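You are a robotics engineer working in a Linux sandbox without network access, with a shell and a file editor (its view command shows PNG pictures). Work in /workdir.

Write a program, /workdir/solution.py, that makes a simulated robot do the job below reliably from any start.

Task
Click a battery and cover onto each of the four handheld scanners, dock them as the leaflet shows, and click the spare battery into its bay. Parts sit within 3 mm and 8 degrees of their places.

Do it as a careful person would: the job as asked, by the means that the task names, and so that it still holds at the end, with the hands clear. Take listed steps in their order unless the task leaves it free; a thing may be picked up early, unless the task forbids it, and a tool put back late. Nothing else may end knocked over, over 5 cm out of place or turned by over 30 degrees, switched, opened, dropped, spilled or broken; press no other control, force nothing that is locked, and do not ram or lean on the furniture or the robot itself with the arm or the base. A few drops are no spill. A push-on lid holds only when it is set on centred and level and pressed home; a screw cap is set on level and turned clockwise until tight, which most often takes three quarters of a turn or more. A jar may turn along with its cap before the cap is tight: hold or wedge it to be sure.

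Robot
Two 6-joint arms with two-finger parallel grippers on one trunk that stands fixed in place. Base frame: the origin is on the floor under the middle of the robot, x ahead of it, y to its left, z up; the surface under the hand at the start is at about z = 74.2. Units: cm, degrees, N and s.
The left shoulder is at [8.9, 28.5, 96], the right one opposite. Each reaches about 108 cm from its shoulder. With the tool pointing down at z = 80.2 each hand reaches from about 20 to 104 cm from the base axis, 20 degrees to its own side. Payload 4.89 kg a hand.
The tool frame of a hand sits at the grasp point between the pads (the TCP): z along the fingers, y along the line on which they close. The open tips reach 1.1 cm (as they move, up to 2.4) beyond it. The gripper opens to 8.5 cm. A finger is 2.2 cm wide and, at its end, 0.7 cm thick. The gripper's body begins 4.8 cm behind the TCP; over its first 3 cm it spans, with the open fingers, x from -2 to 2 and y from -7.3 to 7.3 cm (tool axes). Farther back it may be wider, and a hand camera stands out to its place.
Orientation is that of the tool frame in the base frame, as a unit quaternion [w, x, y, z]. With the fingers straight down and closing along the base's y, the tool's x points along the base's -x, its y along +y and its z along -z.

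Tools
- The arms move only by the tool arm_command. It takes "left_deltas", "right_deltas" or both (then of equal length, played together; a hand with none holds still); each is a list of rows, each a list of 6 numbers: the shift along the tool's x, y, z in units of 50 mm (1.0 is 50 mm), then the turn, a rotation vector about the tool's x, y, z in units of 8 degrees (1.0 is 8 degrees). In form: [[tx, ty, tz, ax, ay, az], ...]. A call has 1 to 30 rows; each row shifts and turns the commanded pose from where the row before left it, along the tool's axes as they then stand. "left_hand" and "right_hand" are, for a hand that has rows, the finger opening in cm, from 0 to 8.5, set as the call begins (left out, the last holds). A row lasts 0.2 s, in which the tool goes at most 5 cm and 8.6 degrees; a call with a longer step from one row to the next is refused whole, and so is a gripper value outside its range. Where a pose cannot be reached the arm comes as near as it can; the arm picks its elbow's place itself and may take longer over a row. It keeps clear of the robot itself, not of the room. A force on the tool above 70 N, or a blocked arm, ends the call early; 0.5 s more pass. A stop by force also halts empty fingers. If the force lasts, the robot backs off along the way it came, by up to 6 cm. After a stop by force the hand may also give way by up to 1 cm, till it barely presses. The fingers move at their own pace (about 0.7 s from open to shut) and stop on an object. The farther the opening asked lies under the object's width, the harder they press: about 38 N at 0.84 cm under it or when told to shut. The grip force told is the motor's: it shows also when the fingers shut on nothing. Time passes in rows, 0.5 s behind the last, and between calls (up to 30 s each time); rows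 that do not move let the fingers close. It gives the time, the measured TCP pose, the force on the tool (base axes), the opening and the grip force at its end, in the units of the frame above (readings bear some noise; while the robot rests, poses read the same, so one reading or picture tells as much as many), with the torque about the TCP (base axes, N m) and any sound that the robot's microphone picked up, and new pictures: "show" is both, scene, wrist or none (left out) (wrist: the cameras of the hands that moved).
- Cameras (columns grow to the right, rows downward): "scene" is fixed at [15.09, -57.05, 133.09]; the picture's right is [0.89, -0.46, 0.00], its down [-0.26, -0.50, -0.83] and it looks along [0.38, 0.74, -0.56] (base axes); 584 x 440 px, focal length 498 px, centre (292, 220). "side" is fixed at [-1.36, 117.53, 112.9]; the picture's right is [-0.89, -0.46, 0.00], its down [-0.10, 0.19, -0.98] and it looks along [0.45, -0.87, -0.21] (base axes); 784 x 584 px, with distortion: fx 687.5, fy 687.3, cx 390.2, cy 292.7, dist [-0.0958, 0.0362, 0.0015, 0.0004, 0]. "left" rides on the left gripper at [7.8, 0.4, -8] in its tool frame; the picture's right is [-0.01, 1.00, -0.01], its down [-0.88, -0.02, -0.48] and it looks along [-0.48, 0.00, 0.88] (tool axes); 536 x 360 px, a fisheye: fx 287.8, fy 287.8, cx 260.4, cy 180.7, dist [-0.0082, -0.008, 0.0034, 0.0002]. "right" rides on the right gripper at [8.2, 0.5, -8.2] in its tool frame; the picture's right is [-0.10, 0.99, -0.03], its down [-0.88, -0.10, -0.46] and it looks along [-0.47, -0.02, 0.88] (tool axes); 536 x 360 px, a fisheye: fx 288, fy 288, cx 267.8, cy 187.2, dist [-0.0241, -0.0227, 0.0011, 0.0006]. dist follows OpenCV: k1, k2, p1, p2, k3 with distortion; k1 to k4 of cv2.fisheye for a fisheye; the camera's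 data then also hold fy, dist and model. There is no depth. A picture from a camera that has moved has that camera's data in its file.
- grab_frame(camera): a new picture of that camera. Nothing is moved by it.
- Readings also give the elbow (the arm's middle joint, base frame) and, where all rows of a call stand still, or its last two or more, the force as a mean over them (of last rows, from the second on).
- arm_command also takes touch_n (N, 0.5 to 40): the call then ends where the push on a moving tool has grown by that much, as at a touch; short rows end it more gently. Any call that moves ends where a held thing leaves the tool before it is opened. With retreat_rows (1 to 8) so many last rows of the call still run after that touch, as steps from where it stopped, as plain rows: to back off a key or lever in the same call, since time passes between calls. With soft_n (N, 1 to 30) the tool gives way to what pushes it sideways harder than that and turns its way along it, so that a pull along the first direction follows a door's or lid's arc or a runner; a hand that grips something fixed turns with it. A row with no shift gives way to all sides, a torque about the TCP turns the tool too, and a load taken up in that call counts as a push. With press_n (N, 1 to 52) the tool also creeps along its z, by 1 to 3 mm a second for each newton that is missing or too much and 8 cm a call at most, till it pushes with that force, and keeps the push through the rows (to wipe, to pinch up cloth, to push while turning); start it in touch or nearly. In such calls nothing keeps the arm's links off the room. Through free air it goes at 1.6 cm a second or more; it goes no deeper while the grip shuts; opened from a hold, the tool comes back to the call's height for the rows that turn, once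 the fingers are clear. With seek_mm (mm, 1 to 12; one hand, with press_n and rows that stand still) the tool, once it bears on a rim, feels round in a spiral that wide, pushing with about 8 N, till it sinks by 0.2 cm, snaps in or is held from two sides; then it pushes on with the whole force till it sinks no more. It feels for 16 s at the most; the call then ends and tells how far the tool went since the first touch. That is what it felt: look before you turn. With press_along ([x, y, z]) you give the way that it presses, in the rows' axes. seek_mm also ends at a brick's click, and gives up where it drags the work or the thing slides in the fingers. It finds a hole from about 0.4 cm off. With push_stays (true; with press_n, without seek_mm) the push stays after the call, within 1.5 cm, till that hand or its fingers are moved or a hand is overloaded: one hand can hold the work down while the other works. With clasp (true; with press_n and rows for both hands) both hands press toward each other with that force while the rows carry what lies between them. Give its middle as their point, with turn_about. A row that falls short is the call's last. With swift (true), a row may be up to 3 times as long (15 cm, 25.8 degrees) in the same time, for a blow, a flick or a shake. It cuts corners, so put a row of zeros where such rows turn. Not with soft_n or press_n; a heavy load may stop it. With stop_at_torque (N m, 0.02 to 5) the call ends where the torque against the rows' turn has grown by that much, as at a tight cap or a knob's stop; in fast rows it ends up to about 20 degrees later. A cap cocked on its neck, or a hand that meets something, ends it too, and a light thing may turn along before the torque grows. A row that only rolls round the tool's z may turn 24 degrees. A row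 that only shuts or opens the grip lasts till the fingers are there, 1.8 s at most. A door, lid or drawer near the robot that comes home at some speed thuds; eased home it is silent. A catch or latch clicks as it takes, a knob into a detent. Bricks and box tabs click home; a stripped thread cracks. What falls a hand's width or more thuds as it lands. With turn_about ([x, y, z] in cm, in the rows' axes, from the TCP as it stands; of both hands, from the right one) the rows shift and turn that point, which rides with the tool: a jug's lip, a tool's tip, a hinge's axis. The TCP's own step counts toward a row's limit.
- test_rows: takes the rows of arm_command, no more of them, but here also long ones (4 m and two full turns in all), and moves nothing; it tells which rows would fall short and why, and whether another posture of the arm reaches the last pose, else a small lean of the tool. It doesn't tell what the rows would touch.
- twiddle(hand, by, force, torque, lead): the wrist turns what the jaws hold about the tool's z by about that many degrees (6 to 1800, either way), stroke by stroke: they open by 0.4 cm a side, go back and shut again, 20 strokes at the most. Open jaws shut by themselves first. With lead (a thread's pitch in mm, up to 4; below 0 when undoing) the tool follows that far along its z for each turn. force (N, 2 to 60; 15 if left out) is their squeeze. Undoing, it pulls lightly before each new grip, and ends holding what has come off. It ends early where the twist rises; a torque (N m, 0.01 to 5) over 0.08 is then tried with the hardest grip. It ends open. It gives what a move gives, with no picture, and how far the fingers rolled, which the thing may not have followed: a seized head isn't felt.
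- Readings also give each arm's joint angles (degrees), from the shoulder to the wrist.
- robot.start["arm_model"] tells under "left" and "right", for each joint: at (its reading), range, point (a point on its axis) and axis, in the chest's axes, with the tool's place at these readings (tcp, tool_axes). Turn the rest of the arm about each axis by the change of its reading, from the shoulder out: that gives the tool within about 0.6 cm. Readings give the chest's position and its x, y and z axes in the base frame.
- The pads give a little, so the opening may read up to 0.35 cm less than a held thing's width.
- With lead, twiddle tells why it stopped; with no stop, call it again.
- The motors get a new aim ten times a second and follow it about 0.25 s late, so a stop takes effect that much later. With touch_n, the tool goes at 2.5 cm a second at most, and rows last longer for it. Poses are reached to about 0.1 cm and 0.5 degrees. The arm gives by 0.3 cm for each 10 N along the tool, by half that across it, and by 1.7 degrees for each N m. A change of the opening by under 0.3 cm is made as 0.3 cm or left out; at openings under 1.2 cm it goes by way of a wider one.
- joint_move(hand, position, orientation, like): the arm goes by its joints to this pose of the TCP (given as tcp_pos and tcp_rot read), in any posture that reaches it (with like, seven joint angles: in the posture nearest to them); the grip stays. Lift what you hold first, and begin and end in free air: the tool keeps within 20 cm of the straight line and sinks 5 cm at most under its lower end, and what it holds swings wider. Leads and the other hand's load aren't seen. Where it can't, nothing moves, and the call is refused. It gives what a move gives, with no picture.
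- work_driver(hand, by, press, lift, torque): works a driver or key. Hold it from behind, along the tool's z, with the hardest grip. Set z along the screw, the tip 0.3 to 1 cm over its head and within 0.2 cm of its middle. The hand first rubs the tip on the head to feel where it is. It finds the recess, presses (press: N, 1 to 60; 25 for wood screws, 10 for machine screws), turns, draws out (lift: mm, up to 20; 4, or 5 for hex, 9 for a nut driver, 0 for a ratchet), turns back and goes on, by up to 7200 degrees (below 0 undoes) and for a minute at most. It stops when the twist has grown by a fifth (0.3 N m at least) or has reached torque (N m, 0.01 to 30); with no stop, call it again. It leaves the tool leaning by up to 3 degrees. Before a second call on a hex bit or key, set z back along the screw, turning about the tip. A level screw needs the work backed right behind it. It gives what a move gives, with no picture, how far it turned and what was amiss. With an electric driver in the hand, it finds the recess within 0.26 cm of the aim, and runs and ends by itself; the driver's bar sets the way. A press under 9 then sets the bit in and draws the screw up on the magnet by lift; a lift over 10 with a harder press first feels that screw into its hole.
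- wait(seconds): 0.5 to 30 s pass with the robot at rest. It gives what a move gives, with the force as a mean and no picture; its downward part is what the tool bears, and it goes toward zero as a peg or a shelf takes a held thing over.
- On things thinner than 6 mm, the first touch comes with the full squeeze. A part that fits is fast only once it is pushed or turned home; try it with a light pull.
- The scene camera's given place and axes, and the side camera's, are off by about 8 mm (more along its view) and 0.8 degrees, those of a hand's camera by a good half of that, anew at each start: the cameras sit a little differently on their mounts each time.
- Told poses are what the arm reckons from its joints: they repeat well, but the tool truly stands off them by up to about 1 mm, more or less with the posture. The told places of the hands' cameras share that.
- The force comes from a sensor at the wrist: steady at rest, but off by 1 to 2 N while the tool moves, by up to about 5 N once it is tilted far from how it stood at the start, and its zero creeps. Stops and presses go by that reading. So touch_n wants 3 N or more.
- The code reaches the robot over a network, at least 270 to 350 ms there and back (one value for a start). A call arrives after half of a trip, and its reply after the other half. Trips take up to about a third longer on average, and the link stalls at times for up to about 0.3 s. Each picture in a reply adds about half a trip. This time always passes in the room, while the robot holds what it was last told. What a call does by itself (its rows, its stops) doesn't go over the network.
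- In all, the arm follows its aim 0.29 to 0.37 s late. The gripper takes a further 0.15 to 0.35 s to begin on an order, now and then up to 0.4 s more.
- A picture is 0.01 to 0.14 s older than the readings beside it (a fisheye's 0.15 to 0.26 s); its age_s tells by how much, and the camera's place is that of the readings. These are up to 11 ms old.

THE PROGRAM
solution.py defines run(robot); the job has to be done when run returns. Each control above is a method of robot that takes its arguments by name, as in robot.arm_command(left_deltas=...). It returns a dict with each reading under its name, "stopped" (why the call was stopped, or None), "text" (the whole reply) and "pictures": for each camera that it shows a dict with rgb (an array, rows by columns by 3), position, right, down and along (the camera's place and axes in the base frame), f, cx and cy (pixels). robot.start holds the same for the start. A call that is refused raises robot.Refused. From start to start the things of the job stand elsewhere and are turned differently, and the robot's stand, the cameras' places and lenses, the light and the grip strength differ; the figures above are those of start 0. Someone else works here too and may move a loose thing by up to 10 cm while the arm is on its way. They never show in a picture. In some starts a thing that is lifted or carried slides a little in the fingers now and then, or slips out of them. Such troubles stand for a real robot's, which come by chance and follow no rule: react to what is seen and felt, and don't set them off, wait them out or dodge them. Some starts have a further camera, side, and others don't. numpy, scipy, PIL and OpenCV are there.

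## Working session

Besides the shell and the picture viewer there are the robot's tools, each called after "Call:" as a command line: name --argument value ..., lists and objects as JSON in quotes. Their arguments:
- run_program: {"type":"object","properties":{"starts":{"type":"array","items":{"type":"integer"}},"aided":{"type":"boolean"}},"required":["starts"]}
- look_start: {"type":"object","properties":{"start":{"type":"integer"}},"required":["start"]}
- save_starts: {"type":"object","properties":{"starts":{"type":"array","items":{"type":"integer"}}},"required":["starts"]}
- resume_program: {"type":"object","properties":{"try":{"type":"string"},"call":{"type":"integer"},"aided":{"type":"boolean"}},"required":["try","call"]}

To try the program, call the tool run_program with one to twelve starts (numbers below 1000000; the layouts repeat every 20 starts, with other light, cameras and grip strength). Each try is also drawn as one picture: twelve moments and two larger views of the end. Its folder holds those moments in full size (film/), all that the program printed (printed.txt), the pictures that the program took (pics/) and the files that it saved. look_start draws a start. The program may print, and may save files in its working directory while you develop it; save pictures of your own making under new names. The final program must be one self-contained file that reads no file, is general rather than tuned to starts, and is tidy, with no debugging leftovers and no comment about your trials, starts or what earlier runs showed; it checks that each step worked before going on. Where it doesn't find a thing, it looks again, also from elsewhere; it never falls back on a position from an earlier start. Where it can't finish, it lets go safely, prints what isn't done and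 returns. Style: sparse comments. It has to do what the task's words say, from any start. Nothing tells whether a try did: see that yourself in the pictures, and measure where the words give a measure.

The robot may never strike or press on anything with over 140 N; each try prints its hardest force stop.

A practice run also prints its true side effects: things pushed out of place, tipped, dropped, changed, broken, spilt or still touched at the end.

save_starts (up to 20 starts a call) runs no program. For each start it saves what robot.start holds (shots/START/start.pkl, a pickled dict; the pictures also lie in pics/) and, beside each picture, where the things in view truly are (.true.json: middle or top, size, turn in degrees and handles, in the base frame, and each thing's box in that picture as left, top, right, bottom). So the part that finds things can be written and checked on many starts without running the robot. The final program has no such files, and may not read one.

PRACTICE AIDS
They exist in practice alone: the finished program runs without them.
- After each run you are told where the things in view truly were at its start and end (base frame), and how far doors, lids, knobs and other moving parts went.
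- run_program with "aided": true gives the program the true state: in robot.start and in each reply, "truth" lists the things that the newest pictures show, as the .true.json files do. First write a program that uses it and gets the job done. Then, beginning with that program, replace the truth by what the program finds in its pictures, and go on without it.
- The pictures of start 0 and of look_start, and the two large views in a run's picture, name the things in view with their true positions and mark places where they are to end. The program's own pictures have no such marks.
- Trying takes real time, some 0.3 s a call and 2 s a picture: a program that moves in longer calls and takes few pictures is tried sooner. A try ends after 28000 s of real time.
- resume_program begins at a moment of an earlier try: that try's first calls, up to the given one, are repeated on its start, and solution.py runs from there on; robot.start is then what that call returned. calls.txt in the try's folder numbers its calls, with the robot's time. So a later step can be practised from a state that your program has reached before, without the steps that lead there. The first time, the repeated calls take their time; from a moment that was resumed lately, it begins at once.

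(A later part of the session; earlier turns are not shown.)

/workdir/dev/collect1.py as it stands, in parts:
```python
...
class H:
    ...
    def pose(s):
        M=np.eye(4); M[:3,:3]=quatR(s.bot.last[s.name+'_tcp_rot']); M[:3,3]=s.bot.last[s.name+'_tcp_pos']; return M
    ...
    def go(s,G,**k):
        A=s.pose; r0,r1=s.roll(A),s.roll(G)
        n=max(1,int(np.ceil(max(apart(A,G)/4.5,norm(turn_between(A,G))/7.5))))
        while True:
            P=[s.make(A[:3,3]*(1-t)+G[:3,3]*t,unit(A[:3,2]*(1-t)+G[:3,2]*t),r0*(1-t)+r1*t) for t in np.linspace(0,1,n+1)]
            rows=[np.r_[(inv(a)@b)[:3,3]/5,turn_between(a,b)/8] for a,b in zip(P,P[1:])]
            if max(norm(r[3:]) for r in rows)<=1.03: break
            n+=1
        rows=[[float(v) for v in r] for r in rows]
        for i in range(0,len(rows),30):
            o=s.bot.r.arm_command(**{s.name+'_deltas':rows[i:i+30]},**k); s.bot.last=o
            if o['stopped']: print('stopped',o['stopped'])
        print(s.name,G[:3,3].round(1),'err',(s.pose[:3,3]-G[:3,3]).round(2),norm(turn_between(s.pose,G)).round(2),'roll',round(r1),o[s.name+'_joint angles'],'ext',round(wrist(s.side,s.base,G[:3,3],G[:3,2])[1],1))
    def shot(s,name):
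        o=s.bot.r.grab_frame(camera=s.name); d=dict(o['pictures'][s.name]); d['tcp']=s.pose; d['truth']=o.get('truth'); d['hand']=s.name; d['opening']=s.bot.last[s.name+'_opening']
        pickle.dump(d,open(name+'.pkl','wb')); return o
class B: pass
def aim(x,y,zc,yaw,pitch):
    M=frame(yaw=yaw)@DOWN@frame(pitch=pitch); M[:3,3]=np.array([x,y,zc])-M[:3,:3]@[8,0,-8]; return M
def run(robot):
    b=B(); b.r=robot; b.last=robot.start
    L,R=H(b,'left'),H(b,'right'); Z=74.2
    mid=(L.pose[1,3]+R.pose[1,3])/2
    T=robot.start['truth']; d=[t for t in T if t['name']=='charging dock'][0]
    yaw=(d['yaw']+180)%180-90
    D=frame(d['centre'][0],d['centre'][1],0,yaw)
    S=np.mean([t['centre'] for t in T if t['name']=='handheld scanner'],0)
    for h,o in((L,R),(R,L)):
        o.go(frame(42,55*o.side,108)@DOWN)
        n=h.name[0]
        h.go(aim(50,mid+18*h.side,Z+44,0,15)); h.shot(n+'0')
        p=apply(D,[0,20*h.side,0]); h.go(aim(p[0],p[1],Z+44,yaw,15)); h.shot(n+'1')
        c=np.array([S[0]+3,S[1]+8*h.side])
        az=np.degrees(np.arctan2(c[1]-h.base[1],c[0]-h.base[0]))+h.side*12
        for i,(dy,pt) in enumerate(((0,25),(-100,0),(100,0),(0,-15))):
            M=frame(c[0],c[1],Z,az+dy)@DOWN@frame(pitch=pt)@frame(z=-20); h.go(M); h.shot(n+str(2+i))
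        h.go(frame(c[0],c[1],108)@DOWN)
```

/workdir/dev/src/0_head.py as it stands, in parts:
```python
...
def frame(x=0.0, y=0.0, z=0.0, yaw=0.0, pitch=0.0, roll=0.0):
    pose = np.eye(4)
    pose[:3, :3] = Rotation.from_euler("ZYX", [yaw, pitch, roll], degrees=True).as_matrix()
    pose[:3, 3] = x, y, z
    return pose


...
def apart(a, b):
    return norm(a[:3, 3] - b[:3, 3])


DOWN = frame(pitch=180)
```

```bash
cd /workdir && python3 - <<'E'
s=open('dev/collect1.py').read()
i=s.index('def run(robot)')
s=s[:i]+'''def run(robot):
    b=B(); b.r=robot; b.last=robot.start
    L,R=H(b,'left'),H(b,'right'); Z=74.2
    mid=(L.pose[1,3]+R.pose[1,3])/2
    T=robot.start['truth']
    S=np.median([t['centre'] for t in T if t['name']=='handheld scanner'],0)
    for h,o in((L,R),(R,L)):
        o.go(frame(42,55*o.side,108)@DOWN)
        n=h.name[0]
        h.go(aim(70,mid+30*h.side,Z+43,90*h.side,15)); h.shot(n+'0')
        h.go(aim(70,mid+8*h.side,Z+43,90*h.side,15)); h.shot(n+'1')
        h.go(aim(48,mid+18*h.side,Z+43,0,15)); h.shot(n+'2')
        c=np.array([S[0]+3,S[1]+8*h.side])
        az=np.degrees(np.arctan2(c[1]-h.base[1],c[0]-h.base[0]))+h.side*12
        for i,(dy,pt) in enumerate(((0,25),(-100,0),(100,0),(0,-15))):
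            M=frame(c[0],c[1],Z,az+dy)@DOWN@frame(pitch=pt)@frame(z=-20); h.go(M); h.shot(n+str(3+i))
        h.go(frame(c[0],c[1],108)@DOWN)
    print(mid)
'''
s=s.replace("        print(s.name,G","        if apart(s.pose,G)>0.4: print(s.name,G")
open('dev/collect1.py','w').write(s)
E
cat dev/src/0_head.py dev/collect1.py > solution.py
```

```text
(no output)
```

Call:
run_program --starts '[100,101,102,103,104,105,106,107,108,109]' --aided true

```text
start 100: the program ran to its end; ended at 67 s after 32 calls; force stops 0; side effects: none; picture: runs/009_start100/film.png
truly, at the start (base frame, cm): charging dock middle [65.8, 8.7, 76.3], turned -88.0 degrees; handheld scanner middle [38.2, 33.9, 75.3], turned -3.0 degrees; handheld scanner middle [43.9, 12.9, 75.3], turned -58.0 degrees; handheld scanner middle [45.5, 1.6, 75.3], turned -84.0 degrees; handheld scanner middle [48.2, -11.1, 75.3], turned -79.0 degrees; scanner battery middle [67.8, 39.5, 74.8], turned 29.0 degrees; scanner battery middle [47.3, 38.6, 74.8], turned -11.0 degrees; scanner battery middle [55.3, -22.2, 74.8], turned 20.0 degrees; scanner battery middle [77.1, 3.8, 74.8], turned -161.0 degrees; scanner battery middle [45.3, 29.4, 74.8], turned 83.0 degrees; battery cover middle [46.1, -22.3, 75.0], turned -4.0 degrees; battery cover middle [58.3, 32.5, 75.0], turned 158.0 degrees; battery cover middle [64.5, -18.2, 75.0], turned 28.0 degrees; battery cover middle [58.7, 44.7, 75.0], turned 63.0 degrees; orange plug middle [64.0, 50.6, 74.8], turned -108.0 degrees; small parcel middle [53.2, -35.6, 78.1], turned -74.0 degrees
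truly, at the end (base frame, cm): charging dock middle [65.8, 8.7, 76.3], turned -88.0 degrees; handheld scanner middle [38.2, 33.9, 75.3], turned -3.0 degrees; handheld scanner middle [43.9, 12.9, 75.3], turned -58.0 degrees; handheld scanner middle [45.5, 1.6, 75.3], turned -84.0 degrees; handheld scanner middle [48.2, -11.1, 75.3], turned -79.0 degrees; scanner battery middle [67.8, 39.5, 74.8], turned 29.0 degrees; scanner battery middle [47.3, 38.6, 74.8], turned -11.0 degrees; scanner battery middle [55.3, -22.2, 74.8], turned 20.0 degrees; scanner battery middle [77.1, 3.8, 74.8], turned -161.0 degrees; scanner battery middle [45.3, 29.4, 74.8], turned 83.0 degrees; battery cover middle [46.1, -22.3, 75.0], turned -4.0 degrees; battery cover middle [58.3, 32.5, 75.0], turned 158.0 degrees; battery cover middle [64.5, -18.2, 75.0], turned 28.0 degrees; battery cover middle [58.7, 44.7, 75.0], turned 63.0 degrees; orange lead middle [47.2, 54.5, 74.5]; orange plug middle [34.6, 59.6, 74.8], turned 12.0 degrees
10.14

start 101: the program ran to its end; ended at 71 s after 32 calls; force stops 0; side effects: none; picture: runs/009_start101/film.png
truly, at the start (base frame, cm): charging dock middle [77.1, -7.5, 76.2], turned -102.0 degrees; handheld scanner middle [87.7, -12.6, 75.2], turned -20.0 degrees; handheld scanner middle [58.4, -1.1, 75.2], turned -105.0 degrees; handheld scanner middle [57.2, -12.3, 75.2], turned -103.0 degrees; handheld scanner middle [56.9, -21.2, 75.2], turned -105.0 degrees; scanner battery middle [66.9, 10.7, 74.7], turned -164.0 degrees; scanner battery middle [58.3, 8.7, 74.7], turned 119.0 degrees; scanner battery middle [79.2, 16.8, 74.7], turned -60.0 degrees; scanner battery middle [100.8, 19.7, 74.7], turned 129.0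 degrees; scanner battery middle [80.3, -34.6, 74.7], turned -109.0 degrees; battery cover middle [48.0, -34.7, 74.9], turned 9.0 degrees; battery cover middle [58.1, -32.2, 74.9], turned -27.0 degrees; battery cover middle [69.7, -34.8, 74.9], turned 118.0 degrees; battery cover middle [61.6, 19.7, 74.9], turned -133.0 degrees; small parcel middle [55.2, -48.2, 78.1], turned -97.0 degrees; small parcel middle [69.1, -51.6, 77.5], turned -96.0 degrees
truly, at the end (base frame, cm): charging dock middle [77.1, -7.5, 76.2], turned -102.0 degrees; handheld scanner middle [87.7, -12.6, 75.2], turned -20.0 degrees; handheld scanner middle [58.4, -1.1, 75.2], turned -105.0 degrees; handheld scanner middle [57.2, -12.3, 75.2], turned -103.0 degrees; handheld scanner middle [56.9, -21.2, 75.2], turned -105.0 degrees; scanner battery middle [66.9, 10.7, 74.7], turned -164.0 degrees; scanner battery middle [58.3, 8.7, 74.7], turned 119.0 degrees; scanner battery middle [79.2, 16.8, 74.7], turned -60.0 degrees; scanner battery middle [100.8, 19.7, 74.7], turned 129.0 degrees; scanner battery middle [80.3, -34.6, 74.7], turned -109.0 degrees; battery cover middle [48.0, -34.7, 74.9], turned 9.0 degrees; battery cover middle [58.1, -32.2, 74.9], turned -27.0 degrees; battery cover middle [69.7, -34.8, 74.9], turned 118.0 degrees; battery cover middle [61.6, 19.7, 74.9], turned -133.0 degrees; orange plug middle [63.4, 49.0, 74.7], turned -11.0 degrees; small parcel middle [55.2, -48.2, 78.1], turned -97.0 degrees
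left [68.2 -8.5 92.3] err [-1.46  0.46  1.17] 2.34 roll -1 [29.3, 72.2, 0.0, 1.9, 50.1, 88.8, 2.9] ext 83.2
-20.29

start 102: the program ran to its end; ended at 66 s after 32 calls; force stops 0; side effects: none; picture: runs/009_start102/film.png
truly, at the start (base frame, cm): charging dock middle [76.5, 20.3, 76.6], turned -91.0 degrees; handheld scanner middle [55.7, 31.0, 75.6], turned -66.0 degrees; handheld scanner middle [59.0, 23.2, 75.6], turned -73.0 degrees; handheld scanner middle [59.1, 15.3, 75.6], turned -78.0 degrees; handheld scanner middle [59.9, 2.1, 75.6], turned -108.0 degrees; scanner battery middle [61.3, 50.5, 75.2], turned 138.0 degrees; scanner battery middle [50.3, 50.3, 75.2], turned 25.0 degrees; scanner battery middle [79.8, -1.9, 75.2], turned -103.0 degrees; scanner battery middle [55.2, 41.6, 75.2], turned -80.0 degrees; scanner battery middle [66.4, -7.7, 75.2], turned -15.0 degrees; battery cover middle [58.6, -8.4, 75.3], turned 148.0 degrees; battery cover middle [80.7, 44.1, 75.3], turned -100.0 degrees; battery cover middle [87.5, 24.3, 75.3], turned 166.0 degrees; battery cover middle [92.0, -5.4, 75.3], turned 163.0 degrees; small parcel middle [65.1, -24.6, 78.5], turned -70.0 degrees; orange plug middle [50.2, 58.6, 75.1], turned -78.0 degrees
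truly, at the end (base frame, cm): charging dock middle [76.5, 20.3, 76.6], turned -91.0 degrees; handheld scanner middle [55.7, 31.0, 75.6], turned -66.0 degrees; handheld scanner middle [59.0, 23.2, 75.6], turned -73.0 degrees; handheld scanner middle [59.1, 15.3, 75.6], turned -78.0 degrees; handheld scanner middle [59.9, 2.1, 75.6], turned -108.0 degrees; scanner battery middle [61.3, 50.5, 75.2], turned 138.0 degrees; scanner battery middle [50.3, 50.3, 75.2], turned 25.0 degrees; scanner battery middle [79.8, -1.9, 75.2], turned -103.0 degrees; scanner battery middle [55.2, 41.6, 75.2], turned -80.0 degrees; scanner battery middle [66.4, -7.7, 75.2], turned -15.0 degrees; battery cover middle [58.6, -8.4, 75.3], turned 148.0 degrees; battery cover middle [80.7, 44.1, 75.3], turned -100.0 degrees; battery cover middle [87.5, 24.3, 75.3], turned 166.0 degrees; battery cover middle [92.0, -5.4, 75.3], turned 163.0 degrees; orange plug middle [50.2, 58.6, 75.1], turned -78.0 degrees; orange plug middle [50.5, 63.0, 75.1], turned -73.0 degrees
right [69.3 15.7 92.3] err [-5.27 -3.88  5.03] 10.98 roll 1 [32.2, 68.7, 0.0, 3.3, 51.4, 87.3, 10.6] ext 88.6
22.21

start 103: the program ran to its end; ended at 70 s after 32 calls; force stops 0; side effects: none; picture: runs/009_start103/film.png
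truly, at the start (base frame, cm): charging dock middle [75.6, 14.0, 75.6], turned -78.0 degrees; handheld scanner middle [52.4, 27.7, 74.6], turned -86.0 degrees; handheld scanner middle [57.9, 15.1, 74.6], turned -80.0 degrees; handheld scanner middle [57.1, 5.7, 74.6], turned -76.0 degrees; handheld scanner middle [62.5, -2.8, 74.6], turned -76.0 degrees; scanner battery middle [58.2, 41.3, 74.2], turned 26.0 degrees; scanner battery middle [68.9, 40.5, 74.2], turned 77.0 degrees; scanner battery middle [56.3, -13.1, 74.2], turned -170.0 degrees; scanner battery middle [45.9, 40.6, 74.2], turned -173.0 degrees; scanner battery middle [84.8, 26.7, 74.2], turned -168.0 degrees; battery cover middle [71.0, -10.5, 74.3], turned -43.0 degrees; battery cover middle [68.9, 49.0, 74.3], turned -132.0 degrees; battery cover middle [95.8, -16.5, 74.3], turned -161.0 degrees; battery cover middle [88.5, -7.8, 74.3], turned 3.0 degrees; orange plug middle [50.4, 51.9, 74.1], turned -21.0 degrees; orange lead middle [59.2, 56.9, 73.9]
truly, at the end (base frame, cm): charging dock middle [75.6, 14.0, 75.6], turned -78.0 degrees; handheld scanner middle [52.4, 27.7, 74.6], turned -86.0 degrees; handheld scanner middle [57.9, 15.1, 74.6], turned -80.0 degrees; handheld scanner middle [57.1, 5.7, 74.6], turned -76.0 degrees; handheld scanner middle [62.5, -2.8, 74.6], turned -76.0 degrees; scanner battery middle [58.2, 41.3, 74.2], turned 26.0 degrees; scanner battery middle [68.9, 40.5, 74.2], turned 77.0 degrees; scanner battery middle [56.3, -13.1, 74.2], turned -170.0 degrees; scanner battery middle [45.9, 40.6, 74.2], turned -173.0 degrees; scanner battery middle [84.8, 26.7, 74.2], turned -168.0 degrees; battery cover middle [71.0, -10.5, 74.3], turned -43.0 degrees; battery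 cover middle [68.9, 49.0, 74.3], turned -132.0 degrees; battery cover middle [95.8, -16.5, 74.3], turned -161.0 degrees; battery cover middle [88.5, -7.8, 74.3], turned 3.0 degrees; orange plug middle [45.3, 57.9, 74.1], turned -109.0 degrees; orange plug middle [39.6, 62.7, 74.1], turned 13.0 degrees
17.200000000000003

start 104: the program ran to its end; ended at 68 s after 32 calls; force stops 0; side effects: none; picture: runs/009_start104/film.png
truly, at the start (base frame, cm): charging dock middle [72.4, -7.9, 76.7], turned -100.0 degrees; handheld scanner middle [59.2, 8.3, 75.7], turned -99.0 degrees; handheld scanner middle [55.7, 0.5, 75.7], turned -103.0 degrees; handheld scanner middle [54.1, -10.0, 75.7], turned -97.0 degrees; handheld scanner middle [53.6, -19.5, 75.7], turned -106.0 degrees; scanner battery middle [56.6, 23.2, 75.3], turned -179.0 degrees; scanner battery middle [55.4, -29.8, 75.3], turned 100.0 degrees; scanner battery middle [89.9, 19.8, 75.3], turned 107.0 degrees; scanner battery middle [86.1, -3.4, 75.3], turned 143.0 degrees; scanner battery middle [78.3, 22.0, 75.3], turned 166.0 degrees; battery cover middle [47.1, -25.4, 75.5], turned -100.0 degrees; battery cover middle [61.9, 18.2, 75.5], turned 163.0 degrees; battery cover middle [64.1, -37.5, 75.5], turned -31.0 degrees; battery cover middle [74.2, -38.3, 75.5], turned -152.0 degrees; small parcel middle [67.1, -54.3, 78.0], turned -102.0 degrees; orange plug middle [61.0, 30.1, 75.2], turned -109.0 degrees
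truly, at the end (base frame, cm): charging dock middle [72.4, -7.9, 76.7], turned -100.0 degrees; handheld scanner middle [59.2, 8.3, 75.7], turned -99.0 degrees; handheld scanner middle [55.7, 0.5, 75.7], turned -103.0 degrees; handheld scanner middle [54.1, -10.0, 75.7], turned -97.0 degrees; handheld scanner middle [53.6, -19.5, 75.7], turned -106.0 degrees; scanner battery middle [56.6, 23.2, 75.3], turned -179.0 degrees; scanner battery middle [55.4, -29.8, 75.3], turned 100.0 degrees; scanner battery middle [89.9, 19.8, 75.3], turned 107.0 degrees; scanner battery middle [86.1, -3.4, 75.3], turned 143.0 degrees; scanner battery middle [78.3, 22.0, 75.3], turned 166.0 degrees; battery cover middle [47.1, -25.4, 75.5], turned -100.0 degrees; battery cover middle [61.9, 18.2, 75.5], turned 163.0 degrees; battery cover middle [64.1, -37.5, 75.5], turned -31.0 degrees; battery cover middle [74.2, -38.3, 75.5], turned -152.0 degrees; orange plug middle [61.9, 48.5, 75.2], turned -13.0 degrees; orange plug middle [65.4, 47.7, 75.2], turned -13.0 degrees
-11.065000000000001

start 105: the program ran to its end; ended at 66 s after 32 calls; force stops 0; side effects: none; picture: runs/009_start105/film.png
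truly, at the start (base frame, cm): charging dock middle [73.7, -24.8, 75.7], turned -102.0 degrees; handheld scanner middle [60.0, -7.9, 74.7], turned 64.0 degrees; handheld scanner middle [56.9, -17.2, 74.7], turned -108.0 degrees; handheld scanner middle [55.5, -25.8, 74.7], turned -113.0 degrees; handheld scanner middle [53.2, -36.0, 74.7], turned -94.0 degrees; scanner battery middle [85.4, -28.0, 74.2], turned -30.0 degrees; scanner battery middle [58.6, 2.3, 74.2], turned -113.0 degrees; scanner battery middle [69.9, 9.3, 74.2], turned 40.0 degrees; scanner battery middle [65.9, -51.3, 74.2], turned -164.0 degrees; scanner battery middle [91.9, -6.6, 74.2], turned 163.0 degrees; battery cover middle [74.5, -0.8, 74.4], turned 4.0 degrees; battery cover middle [57.8, -47.5, 74.4], turned 17.0 degrees; battery cover middle [81.6, -44.8, 74.4], turned -179.0 degrees; battery cover middle [45.8, -51.4, 74.4], turned -128.0 degrees; orange plug middle [63.8, 16.6, 74.2], turned -98.0 degrees; orange plug middle [65.4, 23.3, 74.2], turned -113.0 degrees
truly, at the end (base frame, cm): charging dock middle [73.7, -24.8, 75.7], turned -102.0 degrees; handheld scanner middle [60.0, -7.9, 74.7], turned 64.0 degrees; handheld scanner middle [56.9, -17.2, 74.7], turned -108.0 degrees; handheld scanner middle [55.5, -25.8, 74.7], turned -113.0 degrees; handheld scanner middle [53.2, -36.0, 74.7], turned -94.0 degrees; scanner battery middle [85.4, -28.0, 74.2], turned -30.0 degrees; scanner battery middle [58.6, 2.3, 74.2], turned -113.0 degrees; scanner battery middle [69.9, 9.3, 74.2], turned 40.0 degrees; scanner battery middle [65.9, -51.3, 74.2], turned -164.0 degrees; scanner battery middle [91.9, -6.6, 74.2], turned 163.0 degrees; battery cover middle [74.5, -0.8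, 74.4], turned 4.0 degrees; battery cover middle [57.8, -47.5, 74.4], turned 17.0 degrees; battery cover middle [81.6, -44.8, 74.4], turned -179.0 degrees; battery cover middle [45.8, -51.4, 74.4], turned -128.0 degrees
left [ 66.2 -18.3  92.3] err [-3.7   5.12  4.14] 10.07 roll -1 [33.8, 68.5, 0.0, 5.2, 52.2, 87.7, 8.7] ext 88.1
-18.765

start 106: the program ran to its end; ended at 64 s after 32 calls; force stops 0; side effects: none; picture: runs/009_start106/film.png
truly, at the start (base frame, cm): charging dock middle [63.6, 0.1, 75.2], turned -89.0 degrees; handheld scanner middle [45.6, 15.5, 74.2], turned -98.0 degrees; handheld scanner middle [46.8, 6.1, 74.2], turned -80.0 degrees; handheld scanner middle [47.9, -2.7, 74.2], turned -89.0 degrees; handheld scanner middle [47.4, -14.4, 74.2], turned -79.0 degrees; scanner battery middle [44.1, 23.5, 73.7], turned -1.0 degrees; scanner battery middle [78.0, -26.6, 73.7], turned 96.0 degrees; scanner battery middle [44.2, 31.2, 73.7], turned 119.0 degrees; scanner battery middle [75.0, 16.5, 73.7], turned -107.0 degrees; scanner battery middle [54.4, -21.8, 73.7], turned -164.0 degrees; battery cover middle [41.0, -25.9, 73.9], turned -149.0 degrees; battery cover middle [64.3, -28.6, 73.9], turned -49.0 degrees; battery cover middle [56.4, 29.5, 73.9], turned -136.0 degrees; battery cover middle [68.9, 29.9, 73.9], turned -119.0 degrees; small parcel middle [45.7, -41.7, 77.1], turned -90.0 degrees; orange plug middle [70.9, 39.3, 73.7], turned -79.0 degrees
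truly, at the end (base frame, cm): charging dock middle [63.6, 0.1, 75.2], turned -89.0 degrees; handheld scanner middle [45.6, 15.5, 74.2], turned -98.0 degrees; handheld scanner middle [46.8, 6.1, 74.2], turned -80.0 degrees; handheld scanner middle [47.9, -2.7, 74.2], turned -89.0 degrees; handheld scanner middle [47.4, -14.4, 74.2], turned -79.0 degrees; scanner battery middle [44.1, 23.5, 73.7], turned -1.0 degrees; scanner battery middle [78.0, -26.6, 73.7], turned 96.0 degrees; scanner battery middle [44.2, 31.2, 73.7], turned 119.0 degrees; scanner battery middle [75.0, 16.5, 73.7], turned -107.0 degrees; scanner battery middle [54.4, -21.8, 73.7], turned -164.0 degrees; battery cover middle [41.0, -25.9, 73.9], turned -149.0 degrees; battery cover middle [64.3, -28.6, 73.9], turned -49.0 degrees; battery cover middle [56.4, 29.5, 73.9], turned -136.0 degrees; battery cover middle [68.9, 29.9, 73.9], turned -119.0 degrees; orange plug middle [40.5, 54.2, 73.7], turned 0.0 degrees; orange plug middle [44.1, 54.2, 73.7], turned 0.0 degrees
-1.379999999999999

start 107: the program ran to its end; ended at 69 s after 32 calls; force stops 0; side effects: none; picture: runs/009_start107/film.png
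truly, at the start (base frame, cm): charging dock middle [79.2, 0.1, 76.1], turned -84.0 degrees; handheld scanner middle [60.1, 17.5, 75.1], turned -100.0 degrees; handheld scanner middle [60.8, 5.7, 75.1], turned -72.0 degrees; handheld scanner middle [62.1, -6.0, 75.1], turned -80.0 degrees; handheld scanner middle [62.7, -15.9, 75.1], turned -73.0 degrees; scanner battery middle [64.8, 34.8, 74.6], turned -140.0 degrees; scanner battery middle [54.9, 32.3, 74.6], turned -37.0 degrees; scanner battery middle [59.9, -25.0, 74.6], turned -167.0 degrees; scanner battery middle [73.8, 33.6, 74.6], turned 167.0 degrees; scanner battery middle [88.4, 30.8, 74.6], turned -152.0 degrees; battery cover middle [80.0, 24.5, 74.8], turned 128.0 degrees; battery cover middle [67.8, -25.0, 74.8], turned 12.0 degrees; battery cover middle [82.1, -25.1, 74.8], turned 11.0 degrees; battery cover middle [94.2, -22.0, 74.8], turned -16.0 degrees; orange plug middle [56.2, 40.6, 74.6], turned -89.0 degrees; orange plug middle [55.5, 44.6, 74.6], turned -59.0 degrees
truly, at the end (base frame, cm): charging dock middle [79.2, 0.1, 76.1], turned -84.0 degrees; handheld scanner middle [60.1, 17.5, 75.1], turned -100.0 degrees; handheld scanner middle [60.8, 5.7, 75.1], turned -72.0 degrees; handheld scanner middle [62.1, -6.0, 75.1], turned -80.0 degrees; handheld scanner middle [62.7, -15.9, 75.1], turned -73.0 degrees; scanner battery middle [64.8, 34.8, 74.6], turned -140.0 degrees; scanner battery middle [54.9, 32.3, 74.6], turned -37.0 degrees; scanner battery middle [59.9, -25.0, 74.6], turned -167.0 degrees; scanner battery middle [73.8, 33.6, 74.6], turned 167.0 degrees; scanner battery middle [88.4, 30.8, 74.6], turned -152.0 degrees; battery cover middle [80.0, 24.5, 74.8],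 turned 128.0 degrees; battery cover middle [67.8, -25.0, 74.8], turned 12.0 degrees; battery cover middle [82.1, -25.1, 74.8], turned 11.0 degrees; battery cover middle [94.2, -22.0, 74.8], turned -16.0 degrees; orange plug middle [49.7, 53.4, 74.6], turned 6.0 degrees; orange plug middle [53.3, 53.8, 74.6], turned 6.0 degrees
7.654999999999999

start 108: the program ran to its end; ended at 70 s after 32 calls; force stops 0; side effects: none; picture: runs/009_start108/film.png
truly, at the start (base frame, cm): charging dock middle [72.7, 16.1, 76.9], turned -89.0 degrees; handheld scanner middle [51.8, 30.6, 75.9], turned -67.0 degrees; handheld scanner middle [56.8, 16.5, 75.9], turned -156.0 degrees; handheld scanner middle [86.9, 9.6, 75.9], turned 180.0 degrees; handheld scanner middle [56.5, -1.3, 75.9], turned -90.0 degrees; scanner battery middle [76.1, -10.7, 75.4], turned -57.0 degrees; scanner battery middle [74.0, 43.1, 75.4], turned -57.0 degrees; scanner battery middle [65.3, 43.8, 75.4], turned -144.0 degrees; scanner battery middle [44.8, 48.8, 75.4], turned 102.0 degrees; scanner battery middle [66.7, 54.2, 75.4], turned 122.0 degrees; battery cover middle [53.9, -14.4, 75.6], turned 9.0 degrees; battery cover middle [62.0, -12.5, 75.6], turned -161.0 degrees; battery cover middle [50.0, 39.1, 75.6], turned 78.0 degrees; battery cover middle [92.7, -5.9, 75.6], turned -48.0 degrees; orange plug middle [46.0, 54.7, 75.4], turned -80.0 degrees; orange plug middle [46.4, 59.1, 75.4], turned -87.0 degrees
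truly, at the end (base frame, cm): charging dock middle [72.7, 16.1, 76.9], turned -89.0 degrees; handheld scanner middle [51.8, 30.6, 75.9], turned -67.0 degrees; handheld scanner middle [56.8, 16.5, 75.9], turned -156.0 degrees; handheld scanner middle [86.9, 9.6, 75.9], turned 180.0 degrees; handheld scanner middle [56.5, -1.3, 75.9], turned -90.0 degrees; scanner battery middle [76.1, -10.7, 75.4], turned -57.0 degrees; scanner battery middle [74.0, 43.1, 75.4], turned -57.0 degrees; scanner battery middle [65.3, 43.8, 75.4], turned -144.0 degrees; scanner battery middle [44.8, 48.8, 75.4], turned 102.0 degrees; scanner battery middle [66.7, 54.2, 75.4], turned 122.0 degrees; battery cover middle [53.9, -14.4, 75.6], turned 9.0 degrees; battery cover middle [62.0, -12.5, 75.6], turned -161.0 degrees; battery cover middle [50.0, 39.1, 75.6], turned 78.0 degrees; battery cover middle [92.7, -5.9, 75.6], turned -48.0 degrees; orange plug middle [46.0, 54.7, 75.4], turned -80.0 degrees; orange plug middle [46.4, 59.1, 75.4], turned -87.0 degrees
right [67.   9.2 92.3] err [-1.09 -0.14  1.25] 2.9 roll 1 [30.3, 72.3, 0.0, 1.7, 50.1, 89.0, 3.7] ext 82.8
26.51

start 109: the program ran to its end; ended at 72 s after 32 calls; force stops 0; side effects: none; picture: runs/009_start109/film.png
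truly, at the start (base frame, cm): charging dock middle [70.7, 11.3, 75.4], turned 86.0 degrees; handheld scanner middle [68.4, 35.0, 74.4], turned -83.0 degrees; handheld scanner middle [51.9, 13.5, 74.4], turned -88.0 degrees; handheld scanner middle [51.8, 2.7, 74.4], turned 102.0 degrees; handheld scanner middle [53.6, -8.8, 74.4], turned -97.0 degrees; scanner battery middle [42.6, 36.8, 74.0], turned -5.0 degrees; scanner battery middle [52.7, 36.9, 74.0], turned 32.0 degrees; scanner battery middle [83.6, 2.1, 74.0], turned 170.0 degrees; scanner battery middle [88.8, 43.4, 74.0], turned -18.0 degrees; scanner battery middle [65.7, 43.9, 74.0], turned -107.0 degrees; battery cover middle [51.1, -21.6, 74.2], turned 38.0 degrees; battery cover middle [60.2, -20.3, 74.2], turned -33.0 degrees; battery cover middle [70.3, -17.7, 74.2], turned 107.0 degrees; battery cover middle [81.6, -15.2, 74.2], turned 101.0 degrees; orange lead middle [58.4, 46.8, 73.7]; orange plug middle [45.2, 42.3, 73.9], turned -94.0 degrees
truly, at the end (base frame, cm): charging dock middle [70.7, 11.3, 75.4], turned 86.0 degrees; handheld scanner middle [68.4, 35.0, 74.4], turned -83.0 degrees; handheld scanner middle [51.9, 13.5, 74.4], turned -88.0 degrees; handheld scanner middle [51.8, 2.7, 74.4], turned 102.0 degrees; handheld scanner middle [53.6, -8.8, 74.4], turned -97.0 degrees; scanner battery middle [42.6, 36.8, 74.0], turned -5.0 degrees; scanner battery middle [52.7, 36.9, 74.0], turned 32.0 degrees; scanner battery middle [83.6, 2.1, 74.0], turned 170.0 degrees; scanner battery middle [88.8, 43.4, 74.0], turned -18.0 degrees; scanner battery middle [65.7, 43.9, 74.0], turned -107.0 degrees; battery cover middle [51.1, -21.6, 74.2], turned 38.0 degrees; battery cover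 middle [60.2, -20.3, 74.2], turned -33.0 degrees; battery cover middle [70.3, -17.7, 74.2], turned 107.0 degrees; battery cover middle [81.6, -15.2, 74.2], turned 101.0 degrees; orange plug middle [44.4, 53.2, 73.9], turned -57.0 degrees; orange plug middle [40.9, 61.7, 73.9], turned 9.0 degrees
14.335
```

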